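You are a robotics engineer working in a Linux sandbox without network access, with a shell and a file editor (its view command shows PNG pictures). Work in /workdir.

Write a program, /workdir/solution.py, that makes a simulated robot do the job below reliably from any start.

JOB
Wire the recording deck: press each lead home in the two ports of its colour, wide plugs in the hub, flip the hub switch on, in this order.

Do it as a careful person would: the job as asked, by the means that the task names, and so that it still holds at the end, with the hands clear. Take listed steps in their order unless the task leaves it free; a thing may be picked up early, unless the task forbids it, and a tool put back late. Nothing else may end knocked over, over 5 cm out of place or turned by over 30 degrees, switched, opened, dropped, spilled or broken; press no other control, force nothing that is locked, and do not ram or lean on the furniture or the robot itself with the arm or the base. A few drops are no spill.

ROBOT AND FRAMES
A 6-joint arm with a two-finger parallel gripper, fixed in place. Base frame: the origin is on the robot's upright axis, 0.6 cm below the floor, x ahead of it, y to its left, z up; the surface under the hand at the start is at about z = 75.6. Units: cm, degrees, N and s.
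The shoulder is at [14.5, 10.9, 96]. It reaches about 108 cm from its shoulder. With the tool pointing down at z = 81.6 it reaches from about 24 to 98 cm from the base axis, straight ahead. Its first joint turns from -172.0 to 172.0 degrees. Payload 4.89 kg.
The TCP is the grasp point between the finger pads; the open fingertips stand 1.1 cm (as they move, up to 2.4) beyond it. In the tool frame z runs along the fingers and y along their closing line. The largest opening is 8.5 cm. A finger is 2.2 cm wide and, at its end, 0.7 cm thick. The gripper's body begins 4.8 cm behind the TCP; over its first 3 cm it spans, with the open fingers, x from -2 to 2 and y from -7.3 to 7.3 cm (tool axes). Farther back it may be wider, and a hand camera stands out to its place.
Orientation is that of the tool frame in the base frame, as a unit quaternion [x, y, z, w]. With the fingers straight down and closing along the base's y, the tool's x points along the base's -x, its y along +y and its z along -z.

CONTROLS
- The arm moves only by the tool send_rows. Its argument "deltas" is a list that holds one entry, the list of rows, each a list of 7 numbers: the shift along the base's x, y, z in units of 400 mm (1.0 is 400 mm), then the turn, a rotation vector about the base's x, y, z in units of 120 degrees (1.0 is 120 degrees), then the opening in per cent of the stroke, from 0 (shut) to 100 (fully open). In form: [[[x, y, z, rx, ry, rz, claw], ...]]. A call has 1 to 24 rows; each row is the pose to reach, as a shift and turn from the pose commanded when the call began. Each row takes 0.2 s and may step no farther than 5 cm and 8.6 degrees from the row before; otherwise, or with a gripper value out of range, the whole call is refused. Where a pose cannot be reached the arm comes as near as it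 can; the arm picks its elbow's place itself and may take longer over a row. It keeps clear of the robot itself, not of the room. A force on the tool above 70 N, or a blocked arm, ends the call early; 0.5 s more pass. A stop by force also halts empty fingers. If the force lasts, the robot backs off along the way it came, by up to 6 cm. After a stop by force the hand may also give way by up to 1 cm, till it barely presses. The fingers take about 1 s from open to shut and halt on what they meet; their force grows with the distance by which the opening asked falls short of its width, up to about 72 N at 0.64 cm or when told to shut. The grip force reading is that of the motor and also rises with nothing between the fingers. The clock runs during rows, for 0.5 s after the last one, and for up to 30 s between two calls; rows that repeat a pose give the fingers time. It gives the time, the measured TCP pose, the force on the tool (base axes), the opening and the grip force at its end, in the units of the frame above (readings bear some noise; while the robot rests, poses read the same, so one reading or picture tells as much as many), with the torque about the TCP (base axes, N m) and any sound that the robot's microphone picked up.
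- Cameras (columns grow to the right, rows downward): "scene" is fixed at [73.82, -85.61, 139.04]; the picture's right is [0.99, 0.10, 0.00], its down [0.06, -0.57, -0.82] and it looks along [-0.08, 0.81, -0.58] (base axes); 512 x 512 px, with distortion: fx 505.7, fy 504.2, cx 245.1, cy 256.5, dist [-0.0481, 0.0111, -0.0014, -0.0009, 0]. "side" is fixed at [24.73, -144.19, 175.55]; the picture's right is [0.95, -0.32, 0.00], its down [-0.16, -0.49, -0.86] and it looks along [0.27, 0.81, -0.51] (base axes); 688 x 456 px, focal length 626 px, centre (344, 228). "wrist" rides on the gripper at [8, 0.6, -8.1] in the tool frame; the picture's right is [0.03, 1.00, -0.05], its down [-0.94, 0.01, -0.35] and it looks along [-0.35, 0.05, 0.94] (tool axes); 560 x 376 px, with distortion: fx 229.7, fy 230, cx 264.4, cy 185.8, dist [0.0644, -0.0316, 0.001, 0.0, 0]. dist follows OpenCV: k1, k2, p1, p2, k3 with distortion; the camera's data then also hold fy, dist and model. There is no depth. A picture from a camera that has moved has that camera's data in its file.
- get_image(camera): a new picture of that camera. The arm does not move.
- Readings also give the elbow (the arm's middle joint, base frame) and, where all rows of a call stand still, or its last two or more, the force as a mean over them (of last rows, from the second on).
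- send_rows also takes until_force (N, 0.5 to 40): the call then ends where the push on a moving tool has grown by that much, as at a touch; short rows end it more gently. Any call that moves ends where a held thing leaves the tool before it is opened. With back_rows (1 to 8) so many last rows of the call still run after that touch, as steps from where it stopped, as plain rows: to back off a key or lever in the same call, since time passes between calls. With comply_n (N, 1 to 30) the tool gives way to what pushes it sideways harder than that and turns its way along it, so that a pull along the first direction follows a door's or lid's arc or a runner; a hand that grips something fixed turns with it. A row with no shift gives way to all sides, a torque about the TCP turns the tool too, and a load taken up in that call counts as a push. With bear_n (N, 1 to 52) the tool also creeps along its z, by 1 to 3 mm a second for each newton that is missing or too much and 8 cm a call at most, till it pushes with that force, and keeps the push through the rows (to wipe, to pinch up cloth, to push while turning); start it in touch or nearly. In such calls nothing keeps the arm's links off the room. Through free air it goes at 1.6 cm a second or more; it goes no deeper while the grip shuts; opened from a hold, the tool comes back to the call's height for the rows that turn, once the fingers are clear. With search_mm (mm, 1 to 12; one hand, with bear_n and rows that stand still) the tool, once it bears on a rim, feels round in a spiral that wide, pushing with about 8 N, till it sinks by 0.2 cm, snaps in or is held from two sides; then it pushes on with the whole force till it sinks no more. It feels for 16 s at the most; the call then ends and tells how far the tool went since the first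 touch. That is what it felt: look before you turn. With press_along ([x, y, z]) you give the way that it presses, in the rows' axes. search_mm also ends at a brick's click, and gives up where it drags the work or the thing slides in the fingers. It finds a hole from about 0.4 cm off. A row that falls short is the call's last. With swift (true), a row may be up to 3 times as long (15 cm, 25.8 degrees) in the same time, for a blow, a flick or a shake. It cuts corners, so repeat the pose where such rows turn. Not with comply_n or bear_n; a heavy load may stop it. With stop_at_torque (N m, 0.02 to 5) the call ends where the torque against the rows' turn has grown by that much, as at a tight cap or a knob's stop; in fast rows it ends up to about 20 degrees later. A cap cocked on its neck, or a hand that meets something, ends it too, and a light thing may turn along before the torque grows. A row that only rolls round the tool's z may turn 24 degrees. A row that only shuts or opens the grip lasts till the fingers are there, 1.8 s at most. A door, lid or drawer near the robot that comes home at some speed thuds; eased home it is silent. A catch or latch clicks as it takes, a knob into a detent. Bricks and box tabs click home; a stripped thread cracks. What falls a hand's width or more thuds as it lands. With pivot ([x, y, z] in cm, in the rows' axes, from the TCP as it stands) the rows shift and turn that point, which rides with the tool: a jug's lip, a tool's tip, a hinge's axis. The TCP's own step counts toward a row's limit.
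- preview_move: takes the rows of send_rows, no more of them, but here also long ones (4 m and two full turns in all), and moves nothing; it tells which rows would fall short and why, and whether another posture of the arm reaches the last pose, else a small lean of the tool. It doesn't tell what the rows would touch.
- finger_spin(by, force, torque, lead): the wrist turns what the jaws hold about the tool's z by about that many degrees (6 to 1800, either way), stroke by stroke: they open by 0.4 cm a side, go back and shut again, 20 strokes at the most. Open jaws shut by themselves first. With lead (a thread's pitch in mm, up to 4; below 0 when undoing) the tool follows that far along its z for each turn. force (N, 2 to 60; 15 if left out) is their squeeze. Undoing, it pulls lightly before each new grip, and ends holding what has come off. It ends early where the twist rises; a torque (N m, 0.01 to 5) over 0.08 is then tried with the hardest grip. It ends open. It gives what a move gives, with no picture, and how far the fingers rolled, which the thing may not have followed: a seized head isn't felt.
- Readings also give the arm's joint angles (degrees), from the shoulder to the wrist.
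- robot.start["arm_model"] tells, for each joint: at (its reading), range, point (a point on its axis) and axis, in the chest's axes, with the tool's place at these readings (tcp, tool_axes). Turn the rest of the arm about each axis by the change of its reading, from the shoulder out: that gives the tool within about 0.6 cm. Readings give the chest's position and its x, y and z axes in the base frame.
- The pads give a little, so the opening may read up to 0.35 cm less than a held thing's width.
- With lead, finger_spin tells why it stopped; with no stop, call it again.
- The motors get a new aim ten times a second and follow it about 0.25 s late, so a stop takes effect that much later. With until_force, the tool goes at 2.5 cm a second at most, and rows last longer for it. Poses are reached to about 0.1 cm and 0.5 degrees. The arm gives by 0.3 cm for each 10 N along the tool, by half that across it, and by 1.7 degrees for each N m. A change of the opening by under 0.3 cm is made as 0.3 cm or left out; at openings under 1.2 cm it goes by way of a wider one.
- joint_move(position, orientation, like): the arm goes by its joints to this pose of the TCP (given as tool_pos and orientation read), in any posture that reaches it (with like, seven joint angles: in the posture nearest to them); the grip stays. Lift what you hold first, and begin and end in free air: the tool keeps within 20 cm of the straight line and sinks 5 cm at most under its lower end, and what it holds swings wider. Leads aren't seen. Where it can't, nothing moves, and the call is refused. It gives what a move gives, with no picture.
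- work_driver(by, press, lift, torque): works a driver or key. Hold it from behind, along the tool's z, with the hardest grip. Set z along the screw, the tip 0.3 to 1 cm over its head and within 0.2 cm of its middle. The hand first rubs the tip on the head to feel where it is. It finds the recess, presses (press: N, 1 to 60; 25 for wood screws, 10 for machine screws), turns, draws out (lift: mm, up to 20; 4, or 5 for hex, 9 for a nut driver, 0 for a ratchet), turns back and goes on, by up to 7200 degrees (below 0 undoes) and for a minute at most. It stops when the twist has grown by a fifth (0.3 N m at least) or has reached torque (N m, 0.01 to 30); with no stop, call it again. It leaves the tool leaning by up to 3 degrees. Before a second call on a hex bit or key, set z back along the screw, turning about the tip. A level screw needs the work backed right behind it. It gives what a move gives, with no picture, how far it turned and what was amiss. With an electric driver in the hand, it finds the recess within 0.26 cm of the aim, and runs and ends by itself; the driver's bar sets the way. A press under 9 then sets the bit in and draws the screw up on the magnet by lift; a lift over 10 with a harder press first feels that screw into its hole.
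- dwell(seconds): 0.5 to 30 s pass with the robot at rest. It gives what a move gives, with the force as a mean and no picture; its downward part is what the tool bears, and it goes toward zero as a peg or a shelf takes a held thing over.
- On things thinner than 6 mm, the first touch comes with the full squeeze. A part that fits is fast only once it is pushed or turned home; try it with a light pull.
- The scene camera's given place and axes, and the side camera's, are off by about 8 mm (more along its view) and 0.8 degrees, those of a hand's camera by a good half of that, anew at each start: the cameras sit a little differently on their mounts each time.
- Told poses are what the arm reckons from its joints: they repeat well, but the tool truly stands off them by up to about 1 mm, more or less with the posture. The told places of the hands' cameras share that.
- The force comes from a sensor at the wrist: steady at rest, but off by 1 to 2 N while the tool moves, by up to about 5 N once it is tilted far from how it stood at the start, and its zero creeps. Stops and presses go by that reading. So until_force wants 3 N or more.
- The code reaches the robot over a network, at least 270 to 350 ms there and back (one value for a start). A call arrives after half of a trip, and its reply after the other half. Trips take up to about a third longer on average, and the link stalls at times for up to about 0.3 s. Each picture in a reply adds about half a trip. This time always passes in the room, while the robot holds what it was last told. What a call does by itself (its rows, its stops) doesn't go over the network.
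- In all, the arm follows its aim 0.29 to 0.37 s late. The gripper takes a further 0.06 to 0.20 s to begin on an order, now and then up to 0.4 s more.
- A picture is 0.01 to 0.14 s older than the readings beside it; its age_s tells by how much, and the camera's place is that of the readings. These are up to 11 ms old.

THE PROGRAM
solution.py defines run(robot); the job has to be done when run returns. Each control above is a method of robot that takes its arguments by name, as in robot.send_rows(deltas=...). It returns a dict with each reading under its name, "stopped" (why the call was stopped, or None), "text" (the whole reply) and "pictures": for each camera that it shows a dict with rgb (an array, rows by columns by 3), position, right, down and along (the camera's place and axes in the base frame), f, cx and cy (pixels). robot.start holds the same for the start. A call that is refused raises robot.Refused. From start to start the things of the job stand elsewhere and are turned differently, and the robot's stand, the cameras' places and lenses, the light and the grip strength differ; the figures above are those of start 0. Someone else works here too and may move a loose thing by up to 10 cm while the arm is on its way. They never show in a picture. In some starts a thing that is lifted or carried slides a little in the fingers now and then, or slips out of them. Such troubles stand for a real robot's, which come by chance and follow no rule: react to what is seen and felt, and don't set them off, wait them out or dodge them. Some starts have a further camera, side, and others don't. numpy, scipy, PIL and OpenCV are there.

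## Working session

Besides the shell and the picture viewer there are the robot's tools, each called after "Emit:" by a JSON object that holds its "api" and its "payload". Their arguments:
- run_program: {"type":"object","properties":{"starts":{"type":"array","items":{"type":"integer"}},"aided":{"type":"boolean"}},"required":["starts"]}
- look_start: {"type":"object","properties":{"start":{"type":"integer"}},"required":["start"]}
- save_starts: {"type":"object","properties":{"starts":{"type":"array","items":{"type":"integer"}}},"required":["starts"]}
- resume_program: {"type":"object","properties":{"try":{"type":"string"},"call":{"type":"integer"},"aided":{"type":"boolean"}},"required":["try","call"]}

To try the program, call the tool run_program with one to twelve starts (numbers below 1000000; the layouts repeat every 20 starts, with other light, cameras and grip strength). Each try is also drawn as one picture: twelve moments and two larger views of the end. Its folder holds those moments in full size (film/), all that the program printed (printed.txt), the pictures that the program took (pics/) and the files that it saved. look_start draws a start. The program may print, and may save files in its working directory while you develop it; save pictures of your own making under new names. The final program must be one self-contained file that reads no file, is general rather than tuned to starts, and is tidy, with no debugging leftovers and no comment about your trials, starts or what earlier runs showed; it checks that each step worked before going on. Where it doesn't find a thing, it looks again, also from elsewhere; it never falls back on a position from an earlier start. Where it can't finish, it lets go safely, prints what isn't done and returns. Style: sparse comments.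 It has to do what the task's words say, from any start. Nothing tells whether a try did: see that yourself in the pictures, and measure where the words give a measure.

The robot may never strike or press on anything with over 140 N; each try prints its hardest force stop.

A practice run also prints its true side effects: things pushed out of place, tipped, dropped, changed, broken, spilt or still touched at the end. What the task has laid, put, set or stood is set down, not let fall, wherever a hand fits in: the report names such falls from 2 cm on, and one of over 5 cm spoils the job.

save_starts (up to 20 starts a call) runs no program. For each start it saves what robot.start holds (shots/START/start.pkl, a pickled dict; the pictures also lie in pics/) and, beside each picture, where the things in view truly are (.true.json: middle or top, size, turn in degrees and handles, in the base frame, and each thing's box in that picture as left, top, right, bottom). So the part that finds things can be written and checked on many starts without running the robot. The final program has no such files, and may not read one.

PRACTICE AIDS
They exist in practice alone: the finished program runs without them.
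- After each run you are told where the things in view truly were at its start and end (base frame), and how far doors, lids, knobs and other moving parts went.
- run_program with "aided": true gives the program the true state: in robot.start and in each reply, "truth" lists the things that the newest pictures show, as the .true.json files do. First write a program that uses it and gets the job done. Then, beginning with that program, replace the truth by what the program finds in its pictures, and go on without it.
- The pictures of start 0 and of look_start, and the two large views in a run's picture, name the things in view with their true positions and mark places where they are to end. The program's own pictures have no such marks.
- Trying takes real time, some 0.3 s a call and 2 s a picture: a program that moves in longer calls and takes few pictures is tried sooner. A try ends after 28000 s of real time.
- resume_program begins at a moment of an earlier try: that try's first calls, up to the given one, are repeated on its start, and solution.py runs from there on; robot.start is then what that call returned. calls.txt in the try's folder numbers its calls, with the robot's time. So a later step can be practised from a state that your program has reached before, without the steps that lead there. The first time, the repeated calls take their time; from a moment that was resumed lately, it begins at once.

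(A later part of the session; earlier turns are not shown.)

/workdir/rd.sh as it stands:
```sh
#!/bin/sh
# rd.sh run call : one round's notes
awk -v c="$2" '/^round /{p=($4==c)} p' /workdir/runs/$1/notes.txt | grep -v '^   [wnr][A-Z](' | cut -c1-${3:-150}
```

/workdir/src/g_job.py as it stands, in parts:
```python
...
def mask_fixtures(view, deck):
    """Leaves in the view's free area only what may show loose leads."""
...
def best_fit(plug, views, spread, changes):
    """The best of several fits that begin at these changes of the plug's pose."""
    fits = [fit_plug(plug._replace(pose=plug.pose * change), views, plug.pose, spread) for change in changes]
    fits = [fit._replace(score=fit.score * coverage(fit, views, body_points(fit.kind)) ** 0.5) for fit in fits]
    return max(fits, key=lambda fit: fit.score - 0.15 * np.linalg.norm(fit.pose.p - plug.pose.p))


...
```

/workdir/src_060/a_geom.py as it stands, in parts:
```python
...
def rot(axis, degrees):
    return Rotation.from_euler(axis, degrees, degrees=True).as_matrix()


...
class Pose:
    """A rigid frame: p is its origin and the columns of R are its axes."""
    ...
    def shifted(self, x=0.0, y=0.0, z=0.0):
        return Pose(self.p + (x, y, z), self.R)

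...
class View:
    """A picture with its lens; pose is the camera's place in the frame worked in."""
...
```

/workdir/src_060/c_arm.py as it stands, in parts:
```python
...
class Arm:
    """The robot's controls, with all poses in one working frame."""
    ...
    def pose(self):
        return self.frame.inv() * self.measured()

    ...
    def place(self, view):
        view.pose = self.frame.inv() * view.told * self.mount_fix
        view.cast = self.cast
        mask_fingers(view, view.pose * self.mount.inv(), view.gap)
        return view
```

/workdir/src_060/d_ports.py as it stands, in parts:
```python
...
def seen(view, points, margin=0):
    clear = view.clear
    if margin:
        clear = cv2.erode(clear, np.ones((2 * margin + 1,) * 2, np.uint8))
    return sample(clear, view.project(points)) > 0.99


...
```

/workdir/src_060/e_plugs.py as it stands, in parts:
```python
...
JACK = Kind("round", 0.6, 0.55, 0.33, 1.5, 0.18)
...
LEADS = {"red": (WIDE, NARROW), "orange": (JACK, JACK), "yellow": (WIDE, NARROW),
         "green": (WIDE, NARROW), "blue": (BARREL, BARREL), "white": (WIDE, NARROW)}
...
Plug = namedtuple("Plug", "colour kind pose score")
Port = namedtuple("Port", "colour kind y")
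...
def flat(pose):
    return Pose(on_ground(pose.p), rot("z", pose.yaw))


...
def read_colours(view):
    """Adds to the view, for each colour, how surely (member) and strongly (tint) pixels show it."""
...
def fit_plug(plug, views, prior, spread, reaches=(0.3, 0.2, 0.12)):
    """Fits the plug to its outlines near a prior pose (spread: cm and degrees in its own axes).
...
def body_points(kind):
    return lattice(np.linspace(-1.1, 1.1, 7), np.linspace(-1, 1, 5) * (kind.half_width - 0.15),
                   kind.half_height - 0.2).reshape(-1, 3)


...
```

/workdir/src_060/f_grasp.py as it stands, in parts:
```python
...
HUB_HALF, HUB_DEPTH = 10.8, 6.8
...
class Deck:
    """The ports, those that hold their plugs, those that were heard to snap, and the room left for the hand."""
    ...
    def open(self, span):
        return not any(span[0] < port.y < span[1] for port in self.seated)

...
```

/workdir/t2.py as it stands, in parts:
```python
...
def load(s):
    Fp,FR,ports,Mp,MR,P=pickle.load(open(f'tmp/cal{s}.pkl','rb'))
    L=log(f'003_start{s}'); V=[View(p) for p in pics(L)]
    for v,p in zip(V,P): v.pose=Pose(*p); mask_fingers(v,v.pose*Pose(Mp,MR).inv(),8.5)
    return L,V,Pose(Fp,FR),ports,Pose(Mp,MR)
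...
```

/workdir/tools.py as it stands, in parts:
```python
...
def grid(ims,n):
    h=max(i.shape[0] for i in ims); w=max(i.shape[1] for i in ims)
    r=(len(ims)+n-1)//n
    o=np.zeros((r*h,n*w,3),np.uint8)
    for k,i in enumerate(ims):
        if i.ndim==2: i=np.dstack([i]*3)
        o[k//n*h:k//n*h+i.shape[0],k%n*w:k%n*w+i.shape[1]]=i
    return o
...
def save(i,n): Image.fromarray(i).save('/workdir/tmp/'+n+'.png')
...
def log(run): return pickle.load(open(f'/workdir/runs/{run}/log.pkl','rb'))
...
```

```bash
cd /workdir && sed -n 1,30p src/f_grasp.py; sed -n 126,262p src/f_grasp.py
```

```text
WALL_Y, WALL_ROOM = 33.7, 1.6
HUB_HALF, HUB_DEPTH = 10.8, 6.8
SHUT_REACH = 2.41
PINCH_GAP = 1.5
LOW_FLOOR, HIGH_FLOOR = 0.07, 0.47
LOCAL_X, LOCAL_Y = np.arange(-12, 5.01, CELL), np.arange(-7, 7.01, CELL)

# A firm grasp is good for pressing the plug home; any other only serves to lay it elsewhere.
# With a landing, the fingers come down there shut and push raised cords aside on their way in.
Grasp = namedtuple("Grasp", "cost tool gap firm on_body landing")


@lru_cache(maxsize=None)
def hand_points(gap):
    """Points all over the gripper, in the tool frame."""
    half = gap / 2
    links = [(1.1, half, half, 0, 3.8), (1.1, half + PAD_THICK, half + PAD_THICK, 0, 3.8),
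             (0.8, half + 1.45, half + 1.45, 1.3, 3), (0.8, half + 1.45, half + 3.0, 3, 4.2),
             (1.95, half + 0.2, 0.5, 3.8, 10), (1.95, half + 1.9, 2.2, 3.8, 10),
             (1.2, half + 3.0, 6.5, 4.2, 8), (1.2, 6.5, 6.5, 8, 10),
             (4.0, 1.5, 1.5, 10.2, 24), (1.6, 4.2, 4.2, 10.2, 24), (4.5, 4.5, 4.5, 24, 34)]
    points = [(x * deep, side * (y0 + t * (y1 - y0)), SHUT_REACH - h0 - t * (h1 - h0))
              for deep, y0, y1, h0, h1 in links
              for x, side, t in product((-1, 0, 1), (-1, 1), np.linspace(0, 1, 5))]
    camera, connector = box(6, 10.3, 2.8, 2.2) - (0, 0, 8.7), box(-6.5, -3.5, 2.2, 2.5) - (0, 0, 11.5)
    return np.vstack([points, camera, connector])



def trace_cord(own):
    """Follows the cord from the sleeve on a local map: rows of x, y and heading, 0.4 cm apart."""
    own = cv2.GaussianBlur(own, (0, 0), 1.5)
    path = [(SLEEVE_END, 0.0, 0.0)]
    bends = lattice(*[(0, -4, 4, -9, 9, -15, 15)] * 2, 0).reshape(-1, 3)[:, (0, 1, 1, 2, 2)]
    while len(path) < 19:
        angles = path[-1][2] + bends.cumsum(1)
        ahead = path[-1][:2] - 0.4 * direction(angles).cumsum(1)
        merit = on_local(own, ahead) @ (0.3, 0.25, 0.15, 0.15, 0.15) - 0.0003 * (bends ** 2).sum(1)
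        best = merit.argmax()
        if merit[best] < 0.2:
            break
        path.append((*ahead[best, 0], angles[best, 0]))


def surroundings(plug, plugs, views, deck):
    """Local maps round a plug: solid things, lying, low and raised cords; and the course of its own cord."""
    ground = flat(plug.pose)(lattice(LOCAL_X, LOCAL_Y, 0))
    views = sorted(views, key=lambda v: np.linalg.norm(v.pose.p - plug.pose.p))[:4]
    solid = np.float32(on_ground(ground)[..., 2] > ground[..., 2] + 0.1)
    for other in plugs:
        x, y, _ = np.moveaxis(flat(other.pose).inv()(ground), -1, 0)
        solid += (abs(x) < BODY_HALF + 0.05) & (abs(y) < other.kind.half_width + 0.05)
        solid += (x > SLEEVE_END) & (x < 0) & (abs(y) < 0.35)
        solid += (x > 0) & (x < BODY_HALF + other.kind.tip) & (abs(y) < other.kind.tip_half_width)
    cord = trace_cord(np.maximum(*(hull(views, ground + (0, 0, z), lambda v: v.member[plug.colour]) for z in (0.2, 0.5))))
    cells = lattice(LOCAL_X, LOCAL_Y, 0)[..., :2]
    gaps = cKDTree(outline_of(plug.kind, cord)).query(cells, distance_upper_bound=0.3)[0]
    outside = np.float32(ramp(gaps, 0.12, 0.22) * (abs(cells[..., 1]) >= half_widths(plug.kind, cells[..., 0])))

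    lying, low, raised = (outside * hull(views, ground + (0, 0, z), lambda v: v.thin) for z in (0.25, 0.8, 1.15))
    raised = np.maximum(raised, hull(views, ground + (0, 0, 1.2), lambda v: (1 - v.member[plug.colour]) * v.thin))
    for colour, z in product({port.colour for port in deck.seated}, (1.6, 2, 2.4, 2.8)):
        cords = hull(views, ground + (0, 0, z), lambda v: v.member[colour] * v.thin)
        raised = np.maximum(raised, cords * outside if colour == plug.colour else cords)
    return np.dstack([solid * outside, lying, low, ramp(raised, 0.3, 0.8)]), cord


def half_widths(kind, xs):
    return np.select([xs < SLEEVE_END, xs < -BODY_HALF - 0.01, xs < BODY_HALF + 0.01, xs < BODY_HALF + kind.tip],
                     [0, 0.35, kind.half_width, kind.tip_half_width])


def outline_of(kind, cord):
    xs = np.arange(SLEEVE_END, BODY_HALF + kind.tip, 0.1)
    fine = ndimage.zoom(cord, (4, 1), order=1, mode="nearest")
    return np.vstack([np.c_[xs, side * half_widths(kind, xs)] for side in (-1, 1)]
                     + [fine[:, :2] + r * direction(fine[:, 2] + 90) for r in (-0.2, 0, 0.2)]
                     + [lattice(x, np.linspace(-1, 1, 15) * kind.half_width, 0)[:, :2] for x in (-BODY_HALF, BODY_HALF)])


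def finger_places(kind, clutter, cord):
    """Yields places for the open fingers round body or cord, with what stands in their way."""
    outline = outline_of(kind, cord)
    anchors = [(x, 0, 0, skew) for x in (-0.45, -0.15, -0.8, 0.3, 0.8, 1.3, 1.75, -1.25, -1.75)
               for skew in (0, -12, 12, -25, 25, -40, 40)]
    anchors += [(*row, skew) for row in cord[2:-2:2] for skew in (0, -15, 15, -35, 35, -55, 55)]
    lengthwise, outward = np.linspace(-1.15, 1.15, 13)[:, None, None], np.arange(-2.45, 1.3, 0.1)[:, None]
    for x, y, angle, skew in anchors:
        along, across = direction(angle + skew), direction(angle + skew + 90)
        near = outline[abs((outline - (x, y)) @ along) < PAD_HALF + 0.15] - (x, y)
        faces, in_way = [], np.zeros(5)
        for side in (across, -across):
            edge = (near @ side).max()
            strips = on_local(clutter, (x, y) + lengthwise * along + (edge + outward) * side).sum(0)
            swept = (0.02 * strips * (edge + outward > 0)).cumsum(0)[-5:]
            choices = np.c_[np.minimum(swept / (0.03, 0.2, 0.3, 0.3), (9, 1, 1, 1)), (0.3, 0.14, 0.05, 0.01, 0)]
            best = np.argmin(choices @ (2, 1, 0.5, 0.5, 1))
            faces.append(edge + 0.12 + 0.1 * best)
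            in_way += choices[best]
        middle = (x, y) + across * (faces[0] - faces[1]) / 2
        yield middle, angle + skew, sum(faces), np.copysign(np.hypot(x, y), x), abs(skew), in_way


def landing_place(middle, angle, clutter, cord):
    """Where shut fingers best come down beside raised cords, on the same side as the plug's cord, and its cost."""
    axes = direction(np.array([angle, angle + 90]))
    offsets = lattice((0, -0.7, -1.4), np.arange(-3, 3.1, 0.3), 0).reshape(-1, 3)[:, :2]
    places = middle + offsets @ axes
    footprint = lattice(np.linspace(-1.4, 1.4, 15), np.linspace(-1.1, 1.1, 23), 0).reshape(-1, 3)[:, :2] @ axes
    solid, _, _, raised = 0.02 * on_local(clutter, places[:, None] + footprint).sum(1).T
    to_cord = np.linspace(places, cord[:8][-1, :2], 60)
    parted = on_local(cv2.blur(clutter[..., 3], (3, 3)), to_cord).max(0)
    costs = 3.2 * np.minimum((solid + raised) / 0.3, 1) + 2 * parted + 0.1 * np.linalg.norm(offsets, axis=1)
    return places[costs.argmin()], costs.min()


def hand_at(middle, floor, angle, lean):
    """The tool's pose with the lowest edge of its fingertips at the height of the floor."""
    tips = Pose((*middle, floor + PAD_HALF * abs(np.sin(np.radians(lean)))), attitude(angle, lean))
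    return tips * Pose((0, 0, -SHUT_REACH))


def repeats(tool, tried):
    apart = [(np.sum((tool.p - t.p) ** 2), np.sum((tool.R - t.R) ** 2)) for t in tried]
    return sum(1.4 * np.exp(-shift - turn) + 0.7 * np.exp(-shift / 4) for shift, turn in apart)


def plan_grasp(plug, port, plugs, views, deck, tried=()):
    """The best grasp of a loose plug; tool poses that were tried in vain are avoided."""
    clutter, cord = surroundings(plug, plugs, views, deck)
    options, on_deck = [], not on_ground(plug.pose(plug_parts(plug.kind)[0] / 2))[:, 2].any()
    ground = flat(plug.pose)
    top = plug.pose.p[2] - ground.p[2] + plug.kind.half_height
    for middle, angle, gap, offset, skew, in_way in finger_places(plug.kind, clutter, cord):
        solid, lying, low, raised, tight = in_way
        on_body, floor = abs(offset) < 2, LOW_FLOOR
        landing, approach = None, 3.2 * raised
        if on_body and approach > 0.5:
            place, cost = landing_place(middle, angle, clutter, cord)
            if 0.4 + cost + low < approach:
                landing, approach = place, 0.4 + cost + low
            approach += 3 * deck.hems(ground((*middle, 0)))
        cost = 2 * solid + approach + tight + 0.012 * skew
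        if not on_body:
            cost += 0.7 + 0.07 * abs(offset) + 1.6 * lying
        elif lying > 0.4:
            cost, floor = cost + 0.8 + 0.4 * abs(offset + 0.45), HIGH_FLOOR
        else:
            cost += 1.6 * lying + 0.25 * abs(offset + 0.45)
        leans = {8: 0, 2: 0.05, 20: 0.2, -12: 0.3, 33: 0.5, -25: 0.5}
        if floor == HIGH_FLOOR or offset > 0.5:
            leans = {2: 0, 8: 0.15, -12: 0.7, 20: 0.9}
        for (lean, extra), flip in product(leans.items(), (0, 180)):
            firm = on_deck and -0.9 < offset < 0 and skew < 30 and 0 < lean < 10 and not flip
            place = (middle, floor, angle + flip, lean, gap, on_body, landing)
            options.append((cost + extra + 2 + flip / 300, False, place))
            if firm:
                options.append((cost + extra + 2.2 * ramp(top - 2 * plug.kind.half_height, 0.25, 0.45), True, place))

    best = Grasp(np.inf, None, 0, False, False, None)
    for cost, firm, (middle, floor, angle, lean, gap, on_body, landing) in sorted(options, key=lambda o: o[0]):
        if cost >= best.cost:
            break
        tool = ground * hand_at(middle, floor, angle, lean)
```

```bash
cd /workdir && sed -n 262,310p src/f_grasp.py; grep -B16 -A5 "note('   rolled" src_015/g_job.py; grep -h "rolled" runs/015_start0/notes.txt | head -14 | cut -c1-140; grep -n "def fit_plug" -A42 src/e_plugs.py; grep -n "def plug_parts" -A14 src/e_plugs.py
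```

```text
        tool = ground * hand_at(middle, floor, angle, lean)
        landing = None if landing is None else ground * hand_at(landing, top + 0.15, angle, lean)
        cost += repeats(tool, tried)
        if cost < best.cost and deck.fits(tool, gap) and (not landing or deck.fits(landing, 0)):
            if not firm or deck.admits(port, centred(plug.pose, tool)):
                best = Grasp(cost, tool, gap, firm, on_body, landing)
    return best


def finger_room(others, itself):
    """How far from a cord a finger best stands, with its cost, given the cords at each mm outward."""
    faces = np.arange(4, 15)
    under = np.convolve(others + itself, np.ones(10))[faces + 8]
    costs = 4 * ramp(others.cumsum()[faces], 2, 16) + np.sqrt(np.maximum(under - 2, 0)) / 3 + 0.04 * abs(faces - 8)
    return faces[costs.argmin()] / 10, costs.min()


def plan_pinch(lead, wish, view, deck, tried):
    """A pinch of this cord alone, where the wish costs least: its cost, place, tool pose and opening.

    The place's x points across the cord, to the side where the plugs lie."""
    spot = lead.cord[wish(lead.cord).argmin()]
    origin = spot + (4, 0, 0)
    cells = origin + lattice(LOCAL_X, LOCAL_Y, 0)
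    pixels = view.project(cells)
    own, leads = sample(view.member[lead.colour] * view.thin, pixels), sample(view.thin, pixels)
    others = cv2.morphologyEx(np.float32(leads - own), cv2.MORPH_OPEN, np.ones((2, 2)))
    points = cells[(own > 0.5) & (distance_to(lead.cord, cells) < 1)][:, :2]
    lengthwise, outward = np.linspace(-1.3, 1.3, 14)[:, None, None], np.arange(24)[:, None] / 10
    best = np.inf, None, None, 0
    for point in points[::6]:
        near = points[np.linalg.norm(points - point, axis=1) < 1.2]
        if len(near) < 20:
            continue
        middle = near.mean(0)
        spreads, axes = np.linalg.eigh(np.cov(near.T))
        across = axes[:, 0] * np.sign(axes[:, 0] @ (lead.ends.mean(0)[:2] - middle))
        patches = [middle - origin[:2] + lengthwise * axes[:, 1] + outward * side for side in (across, -across)]
        faces, in_way = np.transpose([finger_room(on_local(others, p).sum(0), on_local(own, p).sum(0)) for p in patches])
        cost = wish(middle) + in_way.sum() + 2 * ramp(spreads[1], 0.35, 0.15) + 1.5 * ramp(spreads[0], 0.04, 0.08)
        place = Pose((*middle, 0), rot("z", np.degrees(np.arctan2(across[1], across[0]))))
        floor, gap = on_ground(place(box(-1.5, 1.5, PAD_HALF, 0)))[:, 2].max(), max(faces.sum(), 1.25)
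        cost += 1.5 * (floor - on_ground(place.p)[2])
        for side, lean in product((90, -90), (0, 20, 35)):
            tool = place * hand_at(((faces[0] - faces[1]) / 2, 0), floor, side, lean)
            total = cost + lean / 40 + 0.2 * ((side < 0) != deck.crossed(lead, place)) + repeats(tool, tried)
            if total < best[0] and deck.fits(tool, gap):
                best = total, place, tool, gap
    return best
            path = [Pose((LAYING_X + share * (goal[0] - LAYING_X), goal[1], z)) * hold for share, z in LAYING_PATH]
            arm.move(top, step=1.5, rest=0)
            self.route(path[0].shifted(x=-4), step=2.2, rest=0)
            arm.move(path[0], step=0.8, rest=4)
            arm.move(*path[1:], step=1.3, rest=0)
        self.lower(gripped.p[2] + 0.2)

    def roll_over(self, plug, gripped, first_side):
        """Tilts a plug that lies on its side past its balance and lets it go."""
        for side in (first_side, -first_side):
            axis = flat(plug.pose)
            tilted = axis.shifted(z=1.35) * Pose(R=rot("x", 50 * side)) * axis.inv() * gripped
            if self.deck.fits(tilted, 2, WALL_Y - 8):
                self.arm.move(gripped.shifted(z=1.6), tilted.shifted(z=0.4), tilted, step=0.4, turn=4, until_force=7)
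                self.arm.move(self.arm.pose.shifted(z=0.4), gap=self.arm.reply["opening"] + 1, rest=4)
                self.arm.move(self.arm.pose * Pose((0, 0, -4)), step=0.5, rest=0)
                note('   rolled', side, self.arm.force) #DEV
                return
        self.carry(gripped.shifted(-1, -4 * np.sign(gripped.p[1]), CARRY_Z - 1))
        self.lower(gripped.p[2])

    def push(self, home, tip):
   rolled 1 [-0.76 -0.69  0.5 ]
   rolled 1 [-1.64 -0.89 -0.2 ]
   rolled 1 [-1.06 -1.17 -0.1 ]
   rolled 1 [-1.98 -1.18 -0.2 ]
   rolled 1 [-1.41 -1.46 -0.7 ]
   rolled 1 [-1.5  -1.07 -0.2 ]
   rolled 1 [-1.76 -0.82 -0.3 ]
   rolled 1 [-1.23 -0.9   0.2 ]
   rolled 1 [-1.45 -0.85 -0.5 ]
   rolled 1 [-1.26 -1.22 -0.2 ]
   rolled -1 [ 0.4  -0.83  0.8 ]
   rolled -1 [ 1.25 -0.53  0.3 ]
   rolled 1 [-1.35 -0.83 -1.1 ]
194:def fit_plug(plug, views, prior, spread, reaches=(0.3, 0.2, 0.12)):
195-    """Fits the plug to its outlines near a prior pose (spread: cm and degrees in its own axes).
196-
197-    The score of the result is the share of the visible outline that was met."""
198-    spread = np.r_[spread[:3], np.radians(spread[3:])]
199-    start = prior.inv() * plug.pose
200-    x = np.r_[start.p, cv2.Rodrigues(start.R)[0].ravel()]
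201-    for reach in reaches:
202-        edges = [find_edges(plug, view, reach) for view in views]
203-
204-        def misses(x):
205-            pose = prior * Pose(x[:3], rotvec(x[3:]))
206-            return np.concatenate([((view.project(pose(points)) - pixels) * outward).sum(1)
207-                                   for view, (points, pixels, outward, _) in zip(views, edges)])
208-
209-        first = misses(x)
210-        slopes = np.array([misses(x + 1e-3 * e) - first for e in np.eye(6)]).T / 1e-3
211-        change = np.zeros(6)
212-        for scale in (reach * 8, reach * 5, 0.5):
213-            weights = 1 / (1 + ((first + slopes @ change) / scale) ** 2) / 0.8 ** 2
214-            change = -np.linalg.solve(slopes.T * weights @ slopes + np.diag(spread ** -2.0),
215-                                      slopes.T * weights @ first + x / spread ** 2)
216-        x = x + change
217-        met = np.exp(-0.5 * ((first + slopes @ change) / 0.8) ** 2).sum()
218-        plug = plug._replace(pose=prior * Pose(x[:3], rotvec(x[3:])),
219-                             score=met / (sum(e[3] for e in edges) + 5))
220-    return plug
221-
222-
223-def coverage(plug, views, points):
224-    """How well these points of the plug show its colour; other leads in front count by half."""
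225-    total = weight = 0
226-    for view in views:
227-        pixels = view.project(plug.pose(points))
228-        own, free = sample(view.member[plug.colour], pixels), sample(view.free, pixels)
229-        hidden = sample(view.lead, pixels) - own
230-        total += (free * (own + 0.1 * hidden)).sum()
231-        weight += (free * (1 - 0.7 * hidden)).sum()
232-    return (total + 0.5) / (weight + 1)
233-
234-
235-def body_points(kind):
236-    return lattice(np.linspace(-1.1, 1.1, 7), np.linspace(-1, 1, 5) * (kind.half_width - 0.15),
126:def plug_parts(kind, grow=0.0):
127-    """Corners of the body, the sleeve with the start of the cord, and the metal tip."""
128-    return (box(-BODY_HALF - grow, BODY_HALF + grow, kind.half_width + grow, kind.half_height + grow),
129-            box(SLEEVE_END - 0.5, -BODY_HALF, 0.33 + grow, 0.3 + grow),
130-            box(BODY_HALF, BODY_HALF + kind.tip + grow, kind.tip_half_width + grow, 0.22 + grow))
131-
132-
133-def within(pixels, corners):
134-    hull = cv2.convexHull(corners.astype(np.float32))[:, 0]
135-    edge, arm = np.roll(hull, -1, 0) - hull, pixels[:, None] - hull
136-    side = edge[:, 0] * arm[..., 1] - edge[:, 1] * arm[..., 0]
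137-    return (side >= 0).all(1) | (side <= 0).all(1)
138-
139-
140-def silhouette(plug, view):
```

```bash
cd /workdir; ./rd.sh 060_start67 631 130 | grep -v "seat\|shift"; for c in 718 766; do ./rd.sh 060_start70 $c 140| grep -v "seat\|shift"; done; grep -B12 -A12 "search" runs/060_start70/notes.txt | cut -c1-190; grep -m3 -B3 "hardest" runs/060_start70/notes.txt | cut -c1-200; python - <<'E'
from tools import *
ims=[]
for s in (71,70):
    L=log(f'060_start{s}'); k=[i for i,l in enumerate(L) if l[0]=='get_image' and i>(729 if s==71 else 901)][:2]
    ims+=[cv2.imdecode(L[i][2]['pictures']['wrist']['rgb'],1) for i in k]
save(grid(ims,2),'a')
E
```

```text
  plan 2.8 B[-30,-20]2 O[-27,-6]1
   round [ -5.27 -25.37   0.55] -53 score 0.86 grasp 0.0 cost 0.0
  -> round orange to -20.5
   close [0.09 0.01 0.  ] 1 0.81
   grasp cost 0.00 firm True body True gap 2.24 [-0.45  0.    0.22] skew -0 lean 8 z 0.55 
   landed [ 0.06  0.01 -0.01] 
   shut 1.2 89.4 
   carried [-0.56  0.91 -0.13] 1.2 
   held [0.09 0.   0.  ] pitch -0.2 score 0.44 kept 0.42 
      -1.35 [-1.38 -0.03  0.05] [-1.46  0.21 -0.54] 1.2 
      -1.05 [-1.06 -0.04  0.08] [-1.01  0.74 -0.25] 1.2 
      -0.75 [-0.9  -0.05  0.08] [-5.06  0.57  1.98] 1.2 
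      -0.45 [-0.65 -0.04  0.13] [-7.81  0.23  3.18] 1.2 
      -0.15 [-0.61 -0.04  0.13] [-15.42   0.71   4.48] 1.2 
      jab -0.72 [ 0.14 -0.01  0.06] [-7.5  0.   2. ] 
      0.33 [ 0.14 -0.01  0.06] [-7.66  0.01  1.85] 1.2 
      jab -0.12 [ 1.89  0.   -0.  ] [ 0.61  0.59 -2.3 ] 
      1.88 [ 1.89  0.   -0.  ] [ 0.83  0.85 -2.51] 1.2 
      2.18 [ 1.99 -0.01 -0.  ] [-7.38  1.39  0.5 ] 1.2 
      jab 1.74 [ 4.37 -0.05 -0.  ] [-4.1  -0.04 -1.6 ] 
      4.44 [ 4.37 -0.05 -0.  ] [-3.93  0.17 -1.74] 1.2 
   pulled [-1.81 -0.04  0.06] [-0.35  0.06 -0.84] 
   aside [ -8.   -17.25] 1
   carried [-0.28 -0.07 -0.03] 1.2 
   FAILED
  plan 1.2 B[-30,-21]2 O[-19,-4]1
   round [ -7.12 -18.16   0.55] -45 score 0.86 grasp 0.0 cost 0.0
  -> round orange to -20.5
   close [ 0.06 -0.05  0.  ] 1 0.78
   grasp cost 0.00 firm True body True gap 2.24 [-0.45 -0.    0.22] skew -0 lean 8 z 0.55 
   landed [ 0.03  0.04 -0.02] 
   shut 1.21 88.7 
   carried [0.07 0.64 0.45] 1.21 
   held [ 0.04 -0.01  0.  ] pitch -0.1 score 0.59 kept 0.59 
      -1.35 [-1.33  0.06  0.03] [0.56 0.08 0.14] 1.21 
      -1.05 [-1.13 -0.02  0.08] [-2.93 -1.06  1.12] 1.21 
      -0.75 [-0.88 -0.05  0.09] [-3.44 -1.8   0.96] 1.21 
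      -0.45 [-0.7  -0.07  0.08] [-9.22 -1.27  3.34] 1.21 
      -0.15 [-0.69 -0.06  0.09] [-19.01  -1.67   3.5 ] 1.21 
      jab -0.72 [-0.66 -0.07  0.04] [-37.47   0.99   5.7 ] 
      0.33 [-0.67 -0.08  0.04] [-37.3    1.01   5.72] 1.21 
      jab -0.72 [ 1.16 -0.14  0.01] [-3.43 -5.62  1.4 ] 
      1.28 [ 1.16 -0.14  0.01] [-3.18 -5.74  1.3 ] 1.21 
      1.58 [ 1.17 -0.14  0.02] [-15.96  -5.26   3.27] 1.21 
      jab 0.87 [ 1.38 -0.16 -0.  ] [-1.86 -1.98  2.2 ] ['stops so far: 1, the hardest at 70 N', 'stopped in row 2: the force on the tool pas
   pulled [-1.74 -0.   -0.1 ] [1.16 0.08 0.62] ['stops so far: 1, the hardest at 70 N']
   aside [-12.5 -18. ] 1
   carried [ 0.76 -0.52 -0.21] 1.21 ['stops so far: 1, the hardest at 70 N']
   FAILED
  plan 1.8 B[-30,-20]2 O[-20,-1]1
   round [-13.42 -18.29   0.55] -61 score 0.86 grasp 0.0 cost 0.5
  -> round orange to -20.5
   close [ 0.1  -0.03  0.  ] -1 0.76
   grasp cost 0.00 firm True body True gap 2.24 [-0.45  0.    0.22] skew 0 lean 8 z 0.55 
   landed [ 0.02 -0.01 -0.04] ['stops so far: 1, the hardest at 70 N']
   shut 1.21 89.0 ['stops so far: 1, the hardest at 70 N']
   carried [0.27 0.18 0.25] 1.21 ['stops so far: 1, the hardest at 70 N']
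   held [ 0.04 -0.02  0.  ] pitch -0.2 score 0.52 kept 0.51 
      -1.35 [-1.37 -0.03 -0.01] [ 0.79 -0.91  0.74] 1.21 ['stops so far: 1, the hardest at 70 N']
      -1.05 [-1.1   0.03 -0.02] [-2.73 -1.12  1.77] 1.21 ['stops so far: 1, the hardest at 70 N']
      -0.75 [-0.85 -0.05  0.07] [-2.81 -0.64  2.11] 1.21 ['stops so far: 1, the hardest at 70 N']
      -0.45 [-0.54 -0.03  0.08] [-5.66 -1.36  2.  ] 1.21 ['stops so far: 1, the hardest at 70 N']
      jab -0.72 [-0.21 -0.1  -0.  ] [-6.99 -0.56  2.3 ] ['stops so far: 2, the hardest at 70 N', 'stopped in row 3: the force on the tool pa
   pulled [-0.22  0.02  0.02] [-3.8   0.33  1.5 ] ['stops so far: 2, the hardest at 70 N', 'stopped in row 4: the force on the tool changed 
   wide [-8.66 -4.29  0.45] -76 score 0.86 grasp 0.2 cost 0.3
  -> wide red to 1.7
   close [ 0.04 -0.01 -0.  ] 0 0.82
   grasp cost 0.08 firm True body True gap 2.74 [-0.15 -0.    0.22] skew 0 lean 8 z 0.45 
   landed [ 0.01 -0.01  0.04] 
   shut 1.68 88.3 
   carried [ 0.24  0.14 -0.1 ] 1.72 
   held [0.09 0.   0.  ] pitch -0.8 score 0.68 kept 0.66 
      -0.85 [-0.86  0.   -0.02] [-1.2   0.06  0.55] 1.68 
      -0.55 [-0.81 -0.   -0.01] [-9.23 -0.28  2.59] 1.68 
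   pulled [-1.84  0.04 -0.02] [0.81 0.45 0.73] 
   held [-0.03  0.01 -0.  ] pitch -0.0 score 0.65 kept 0.65 
   search [ 0.01 -0.02 -0.  ] [-4.82 -0.58  0.72] 1.68 ['the tool went since the first touch: [0.62, 0.1, 0.05]', 'heard: snap', 'stopped in row 3: it sank and bears again, or is held from t
  shift [0. 0. 0.] [ 0. -0.  0.] 34 22
round 17 call 558 t 1186 seated 6 latched 6 slid -0.2 -0.7 room -0.0
   seat green 14.5 [-0.39 -0.06  0.01] 0.69 [0.99 0.98 0.98]
   seat green 8.5 [-0.15 -0.05 -0.06] 0.58 [0.99 0.99 0.99]
   seat yellow 21.0 [-0.34 -0.1   0.03] 0.68 [0.99 0.99 0.99]
  plan 2.0 B[-30,-21]2 O[-34,-23]2 W[-21,-12]2
   wide [ -6.56 -19.69   0.45] -22 score 0.70 grasp 0.1 cost 1.1
   narrow [ -8.86 -13.11   0.45] -6 score 0.70 grasp 0.0 cost 0.0
  -> move white [-22.5 -11.5]
   pinch 0.1 [-25.9 -18.3] [-25.73 -18.44   0.  ] 18 -72
   landed [ 0.03 -0.03 -0.05] ['stopped in row 3: the force on the tool changed by as much a']
   shut 0.24 89.1 
      jab -0.72 [ 1.16 -0.14  0.01] [-3.43 -5.62  1.4 ] 
      1.28 [ 1.16 -0.14  0.01] [-3.18 -5.74  1.3 ] 1.21 
      1.58 [ 1.17 -0.14  0.02] [-15.96  -5.26   3.27] 1.21 
      jab 0.87 [ 1.38 -0.16 -0.  ] [-1.86 -1.98  2.2 ] ['stops so far: 1, the hardest at 70 N', 'stopped in row 2: the force on the tool passed its limit at ']
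   pulled [-1.74 -0.   -0.1 ] [1.16 0.08 0.62] ['stops so far: 1, the hardest at 70 N']
   aside [-12.5 -18. ] 1
   carried [ 0.76 -0.52 -0.21] 1.21 ['stops so far: 1, the hardest at 70 N']
```

View /workdir/tmp/a.png

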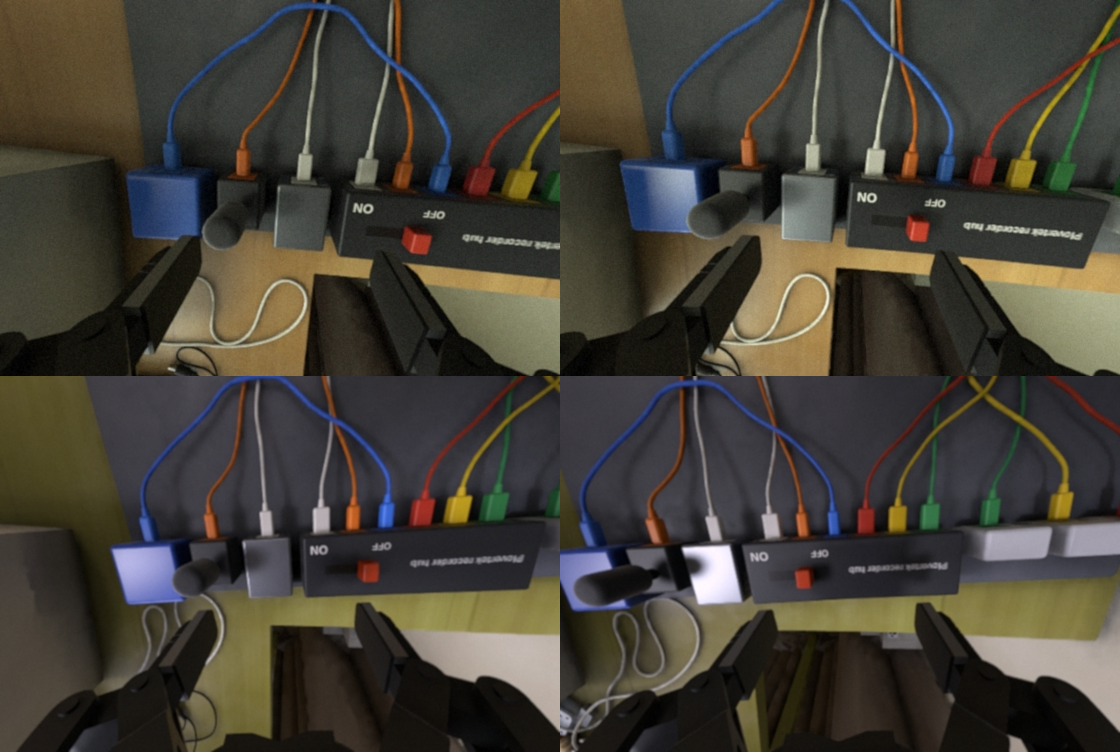

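```bash
cd /workdir && sed -n 140,193p src/e_plugs.py; sed -n 236,310p src/e_plugs.py; cat > t26.py <<'E'
from rp import *
import re
def setup(run,c,L):
    C=pickle.load(open(f'runs/{run}/cal.pkl','rb'))
    n,p,R,seated=[f for f in C['frames'] if f[0]==c][0]
    arm=Arm.__new__(Arm); arm.cast=0; arm.frame,arm.mount_fix,arm.told_mount=Pose(p,R),Pose(*C['fix']),Pose(*C['told'])
    ports=[Port(k,LEADS[k][int(abs(y)>HUB_HALF)],y) for k,y in C['ports']]
    deck=Deck(arm.frame,ports); deck.seated={ports[k] for k in seated}
    def view(i):
        r=L[i][2]; q=r['pictures']['wrist']; v=View({**q,'rgb':cv2.imdecode(q['rgb'],1)}); v.gap=L[i-1][2]['opening']
        return mask_fixtures(read_colours(arm.place(v)),deck)
    return arm,deck,view
if __name__=='__main__':
  out=[]
  for d in sorted(glob.glob('runs/057*')+glob.glob('runs/060*')):
    run=d[5:]; t=open(d+'/notes.txt').read(); L=log(run)
    for r in re.split(r'\nround ',t)[1:]:
        if not re.search(r'round orange to -20',r) or 'jab' not in r: continue
        c=int(r.split()[2]); arm,deck,view=setup(run,c,L)
        pl=re.search(r'   round \[(.*?)\] (\S+)',r); P=Pose(np.array(pl[1].split(),float),rot('z',float(pl[2])))
        k=[i for i in range(c-13,c+20) if L[i][0]=='get_image']
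        views=[view(i) for i in k[:8]]
        views=[v for v in views if seen(v,P(body_points(JACK))).mean()>.8]
        f=best_fit(Plug('orange',JACK,P,0),views,(0.4,0.4,0.2,1,8,8),[Pose()])
        pitch=-np.degrees(np.arcsin(f.pose.R[2,0]))
        z=re.findall(r'\n      -?\d\S* \[.*? (\S+)\s*\] \[',r.split('jab')[0])[-1]
        out.append((r.count('jab')+('snap' not in r),run,c,len(views),f'z {f.pose.p[2]:.2f} pitch {pitch:.1f} score {f.score:.2f} tool z {z}'))
  for o in sorted(out): print(*o)
E
python t26.py
```

```text
def silhouette(plug, view):
    """Points on the plug's outline in this view and their outward normals, in its own frame."""
    kind, pose = plug.kind, plug.pose
    eye = pose.inv()(view.pose.p)
    core = plug_parts(kind, -kind.rounding)[0]
    ring = core[cv2.convexHull(view.project(pose(core)).astype(np.float32), returnPoints=False)[:, 0]]
    edges = np.roll(ring, -1, 0) - ring
    normals = np.cross(edges, ring - eye)
    spans = np.linalg.norm(normals, axis=1)
    normals *= (np.sign((normals * ring).sum(1)) / spans)[:, None]
    counts = np.round(spans / np.linalg.norm(eye) / 0.15).astype(int)
    index = np.repeat(np.arange(len(ring)), counts)
    share = np.concatenate([(np.arange(n) + 0.5) / max(n, 1) for n in counts])[:, None]
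    normals = normals[index]
    points = ring[index] + share * edges[index] + kind.rounding * normals

    body, sleeve = (view.project(pose(part)) for part in plug_parts(kind, 0.05)[:2])
    beyond = view.project(pose(points + 0.1 * normals))
    keep = ~within(beyond, sleeve)
    flank = np.cross((1, 0, 0), eye) / np.hypot(*eye[1:])
    flanks = np.repeat([flank, -flank], 4, 0)
    xs = np.tile(np.linspace(-1.55, -2.0, 4), 2)[:, None]
    cone = xs * (1, 0, 0) + (0.36 + 0.11 * (xs + BODY_HALF)) * flanks
    shown = ~within(view.project(pose(cone + 0.1 * flanks)), body)
    return np.vstack([points[keep], cone[shown]]), np.vstack([normals[keep], flanks[shown]])


def find_edges(plug, view, reach):
    """Outline points with the pixels where the plug's colour ends, the normals and what is visible."""
    points, normals = silhouette(plug, view)
    pixels = view.project(plug.pose(points))
    outward = (view.project(plug.pose(points + 0.05 * normals)) - pixels) / 0.05
    scale = np.linalg.norm(outward, axis=1, keepdims=True)
    outward /= scale
    span = max(reach * scale.mean(), 2.0)
    steps = np.arange(-span - 3, span + 3.01, 0.25)
    line = pixels[:, None] + steps[:, None] * outward[:, None]
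    tint = sample(view.tint[plug.colour], line)
    fall = -ndimage.gaussian_filter1d(tint, 2, axis=1, order=1, mode="nearest") * 4
    inner, outer = np.roll(tint, 7, 1), np.roll(tint, -10, 1)
    if plug.colour == "white":
        ends = outer < inner * np.where(np.roll(sample(view.member["white"], line), -10, 1) < 0.5, 0.85, 0.7)
    else:
        member = sample(view.member[plug.colour], line)
        ends = (np.roll(member, 6, 1) > 0.5) & (outer < 0.5 * inner)
        fall *= 1 - 0.8 * np.roll(member, -12, 1)
    merit = fall * ends * (np.abs(steps) <= span) * np.exp(-0.5 * (steps / span) ** 2)
    merit *= (fall >= np.roll(fall, 1, 1)) & (fall > np.roll(fall, -1, 1))
    best, rows = merit.argmax(1), np.arange(len(points))
    visible = sample(view.free, pixels) > 0.9
    found = visible & (merit[rows, best] > 0.025)
    return points[found], line[rows, best][found], outward[found], visible.sum()


    return lattice(np.linspace(-1.1, 1.1, 7), np.linspace(-1, 1, 5) * (kind.half_width - 0.15),
                   kind.half_height - 0.2).reshape(-1, 3)


def refine_lying(plug, views):
    """Refines a plug that lies on the deck and scores how well it explains the views."""
    views = [v for v in views if seen(v, plug.pose(body_points(plug.kind))).mean() > 0.5]
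    if not views:
        return plug._replace(score=0.0)
    plug = fit_plug(plug, views, flat(plug.pose).shifted(z=plug.kind.half_height), (0.5, 0.5, 0.1, 4, 4, 15))
    body = coverage(plug, views, body_points(plug.kind))
    sleeve = coverage(plug, views, lattice(np.linspace(-1.5, -2.5, 6), 0, 0))
    ahead = coverage(plug, views, lattice(BODY_HALF + plug.kind.tip + np.linspace(0.3, 0.9, 4), 0, 0))
    level = flat(plug.pose).shifted(z=plug.kind.half_height)
    if plug.pose.p[2] < level.p[2] + 0.2:
        plug = plug._replace(pose=level)
    around = coverage(plug, views, lattice((-2, -1, 0, 1), (-1.3, 1.3), 0).reshape(-1, 3))
    score = (0.3 + 0.7 * plug.score) * body * (0.4 + 0.6 * sleeve) * (1 - 0.15 * ahead) * (1 - 0.7 * around ** 3)
    return plug._replace(score=score)


CELL = 0.1
MAP_X, MAP_Y = np.arange(-34, 0.01, CELL), np.arange(-46, 36.01, CELL)


def on_map(image, points):
    return sample(image, (points[..., 1::-1] - (MAP_Y[0], MAP_X[0])) / CELL)


def top_maps(views):
    """For each colour, the deck seen from above; the steepest views count most."""
    cells = on_ground(lattice(MAP_X, MAP_Y, 0)) + (0, 0, 0.6)
    sums = {colour: [0, 1e-4] for colour in LEADS}
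    for view in views:
        pixels, sight = view.project(cells), cells - view.pose.p
        weight = sample(view.free, pixels) * (sight[..., 2] ** 2 / (sight ** 2).sum(-1)) ** 3
        lead = sample(view.lead, pixels)
        for colour, pair in sums.items():
            own = sample(view.member[colour], pixels)
            pair[0] += weight * (own + 0.04 * (lead - own))
            pair[1] += weight * (1 - 0.85 * (lead - own))
    return {colour: (total / weight).astype(np.float32) for colour, (total, weight) in sums.items()}


def plug_guesses(top, colour, kind):
    """The poses at which a template of body and sleeve matches a top map best."""
    i, j = np.nonzero(cv2.blur(top, (9, 9))[::2, ::2] > 0.6)
    spots = on_ground(lattice(MAP_X, MAP_Y, 0)[2 * i, 2 * j]) + (0, 0, kind.half_height)
    spots = spots[on_map(cv2.blur(top, (61, 61)), spots) < 0.6]
    w = kind.half_width
    zones = [(1.0, lattice(np.linspace(-1.15, 1.15, 6), (0.15 - w, 0, w - 0.15), 0)),
             (0.4, lattice((-1.6, -1.9, -2.2, -2.5), 0, 0)),
             (-0.3, lattice((-1, -0.35, 0.35, 1), (-w - 0.3, w + 0.3), 0)),
             (-0.2, lattice((-1.75, -2.1), (-0.7, 0.7), 0)),
             (-0.2, lattice((1.7, BODY_HALF + kind.tip + 0.4), (0.1 - w, 0, w - 0.1), 0))]
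    yaws = np.arange(-180, 180, 10)
    turns = rot("z", yaws[:, None])
    scores = np.zeros((len(spots), len(yaws)))
    for weight, zone in zones if len(spots) else ():
        turned = np.einsum("aij,kj->aki", turns, zone.reshape(-1, 3))
        scores += weight * on_map(top, spots[:, None, None] + turned).mean(-1)
    guesses = []
    while len(guesses) < 6 and scores.max(initial=0) > 0.6:
        k, a = np.unravel_index(scores.argmax(), scores.shape)
        if len(guesses) > 1 and scores[k, a] < 0.75 * guesses[1].score:
            break
        guesses.append(Plug(colour, kind, Pose(spots[k], turns[a]), scores[k, a]))
        scores[np.ix_(np.linalg.norm(spots - spots[k], axis=1) < 0.85, abs(wrap(yaws - yaws[a])) < 45)] = 0
    return guesses


def overlap(one, two):
    inside = np.abs(two.pose.inv()(one.pose(body_points(one.kind))))
    return np.mean((inside[:, 0] < BODY_HALF) & (inside[:, 1] < two.kind.half_width))

1 057_start48 601 5 z 0.54 pitch 1.5 score 0.90 tool z -0.04
1 057_start52 658 5 z 0.55 pitch -1.4 score 0.88 tool z -0.02
1 057_start53 627 6 z 0.58 pitch 0.4 score 0.92 tool z -0.04
1 057_start54 667 5 z 0.64 pitch 1.1 score 0.88 tool z 0.
1 060_start67 703 6 z 0.82 pitch 11.2 score 0.89 tool z 0.02
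1 060_start68 653 5 z 0.59 pitch 0.3 score 0.93 tool z -0.06
1 060_start69 648 5 z 0.64 pitch 1.1 score 0.80 tool z 0.02
1 060_start71 545 6 z 0.56 pitch 0.2 score 0.89 tool z -0.03
2 057_start51 765 5 z 0.56 pitch 0.2 score 0.92 tool z -0.01
2 060_start65 612 4 z 0.70 pitch 4.0 score 0.89 tool z 0.05
2 060_start70 766 6 z 0.69 pitch 4.6 score 0.90 tool z 0.08
3 060_start64 672 4 z 0.57 pitch -0.3 score 0.89 tool z -0.02
4 057_start49 634 7 z 0.65 pitch 3.6 score 0.93 tool z 0.04
4 057_start49 706 7 z 0.56 pitch 0.6 score 0.88 tool z -0.02
4 057_start50 735 4 z 0.69 pitch 5.1 score 0.88 tool z 0.04
4 057_start52 586 4 z 0.67 pitch 3.2 score 0.93 tool z 0.03
4 057_start54 595 4 z 0.64 pitch 4.2 score 0.86 tool z 0.02
4 057_start55 566 6 z 0.68 pitch 4.4 score 0.91 tool z 0.06
4 060_start67 631 5 z 0.72 pitch 6.1 score 0.85 tool z 0.13
4 060_start70 718 6 z 0.70 pitch 7.5 score 0.84 tool z 0.09
```

```bash
cd /workdir && cat > t27.py <<'E'
from t26 import *
out=[]
for d in sorted(glob.glob('runs/057*')+glob.glob('runs/060*')):
    run=d[5:]; t=open(d+'/notes.txt').read(); L=log(run)
    for r in re.split(r'\nround ',t)[1:]:
        m=re.search(r'-> (\w+) (\w+) to (\S+)',r)
        if not m or 'held' not in r or not re.search(r'\n      -?\d',r): continue
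        kind=[k for k in LEADS[m[2]] if k.name==m[1]][0]
        c=int(r.split()[2]); arm,deck,view=setup(run,c,L)
        pl=min(re.findall(rf'   {m[1]} \[(.*?)\] (\S+) .* cost (\S+)',r),key=lambda p:float(p[2])); P=Pose(np.array(pl[0].split(),float),rot('z',float(pl[1])))
        k=[i for i in range(c-20,c+1) if L[i][0]=='get_image'][-7:]
        views=[view(i) for i in k]
        views=[v for v in views if seen(v,P(body_points(kind))).mean()>.5]
        lv=flat(P).shifted(z=kind.half_height)
        f=fit_plug(Plug(m[2],kind,P,0),views,lv,(0.5,0.5,0.1,4,6,15))
        pitch=-np.degrees(np.arcsin(f.pose.R[2,0]))
        z=re.findall(r'\n      -?\d\S* \[.*? (\S+)\s*\] \[',r.split('jab')[0])[-1]
        out.append((m[1],m[2],r.count('jab')+('snap' not in r)+5*('search' in r),run,c,len(views),P.p[2]-lv.p[2],f.pose.p[2]-lv.p[2],pitch,f.score,float(z),float(re.search(r'held .* pitch (\S+)',r)[1])))
pickle.dump(out,open('tmp/pitch.pkl','wb'))
for key in sorted({o[:2] for o in out}):
    A=np.array([o[6:] for o in out if o[:2]==key]); print(key,len(A),'dz med',np.median(A[:,1]).round(2),'pitch quartiles',np.percentile(A[:,2],(10,25,50,75,90)).round(1))
for o in sorted(out):
    if abs(o[8])>2 or o[7]>.1: print(*o[:6],np.array(o[6:]))
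E
python t27.py
```

```text
('narrow', 'green') 16 dz med 0.03 pitch quartiles [-0.3  0.1  0.6  1.   1.5]
('narrow', 'red') 15 dz med 0.02 pitch quartiles [-0.1  0.1  0.3  1.   1.3]
('narrow', 'white') 15 dz med -0.0 pitch quartiles [-0.6 -0.2  0.2  0.3  0.5]
('narrow', 'yellow') 15 dz med 0.03 pitch quartiles [-0.6 -0.1  0.3  0.7  4. ]
('round', 'blue') 35 dz med 0.01 pitch quartiles [-0.6 -0.2  0.6  1.1  2. ]
('round', 'orange') 35 dz med 0.03 pitch quartiles [-0.1  0.4  1.1  3.4  5.3]
('wide', 'green') 16 dz med 0.02 pitch quartiles [0.1 0.2 0.6 0.8 1. ]
('wide', 'red') 15 dz med 0.01 pitch quartiles [-0.2 -0.1  0.4  1.3  4. ]
('wide', 'white') 15 dz med -0.0 pitch quartiles [-0.3 -0.   0.3  0.7  0.8]
('wide', 'yellow') 16 dz med 0.02 pitch quartiles [-0.7 -0.2  0.   0.4  0.9]
narrow green 1 057_start53 228 5 [ 0.    0.1   0.6   0.84 -0.06  0.7 ]
narrow red 1 057_start52 796 5 [ 0.25  0.25 10.88  0.84 -0.03 -0.2 ]
narrow yellow 1 057_start53 327 4 [ 0.    0.15  0.26  0.88 -0.03 -0.8 ]
narrow yellow 1 060_start68 362 4 [0.   0.13 5.31 0.87 0.07 1.2 ]
narrow yellow 1 060_start70 421 4 [ 0.22  0.22  7.06  0.84 -0.02  2.2 ]
round blue 1 057_start53 690 4 [ 0.    0.06  2.58  0.92 -0.02  0.1 ]
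round blue 1 057_start54 703 2 [ 0.   -0.08  3.28  0.88 -0.03 -0.  ]
round blue 1 060_start69 684 3 [ 0.   -0.02  2.01  0.81 -0.05  0.1 ]
round blue 2 057_start49 958 3 [ 0.    0.    3.38  0.91  0.   -0.  ]
round blue 4 057_start49 887 2 [ 0.    0.08 -2.14  0.86 -0.22 -0.1 ]
round orange 1 060_start67 703 5 [ 0.26  0.26 11.23  0.87  0.02 -0.  ]
round orange 2 060_start65 612 3 [ 0.    0.13  4.56  0.89  0.05 -0.3 ]
round orange 2 060_start70 766 5 [ 0.    0.14  4.57  0.88  0.08 -0.2 ]
round orange 4 057_start49 634 6 [ 0.    0.1   3.63  0.93  0.04 -0.  ]
round orange 4 057_start50 735 5 [0.   0.1  6.45 0.9  0.04 0.4 ]
round orange 4 057_start52 586 3 [ 0.    0.11  3.17  0.92  0.03 -0.2 ]
round orange 4 057_start54 595 4 [ 0.    0.08  4.09  0.83  0.02 -0.2 ]
round orange 4 057_start55 566 5 [0.   0.13 4.32 0.9  0.06 0.1 ]
round orange 4 060_start67 631 4 [ 0.    0.16  5.71  0.84  0.13 -0.2 ]
round orange 4 060_start70 718 6 [ 0.    0.14  6.68  0.82  0.09 -0.1 ]
wide green 1 057_start53 261 4 [ 0.    0.11  1.04  0.87  0.01 -2.2 ]
wide red 1 060_start67 462 6 [0.22 0.28 5.52 0.81 0.01 3.6 ]
wide red 2 057_start49 1310 5 [ 0.    0.12  5.7   0.75 -0.03  2.6 ]
wide yellow 1 060_start66 330 4 [ 0.    0.12  1.    0.91  0.05 -2.4 ]
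```

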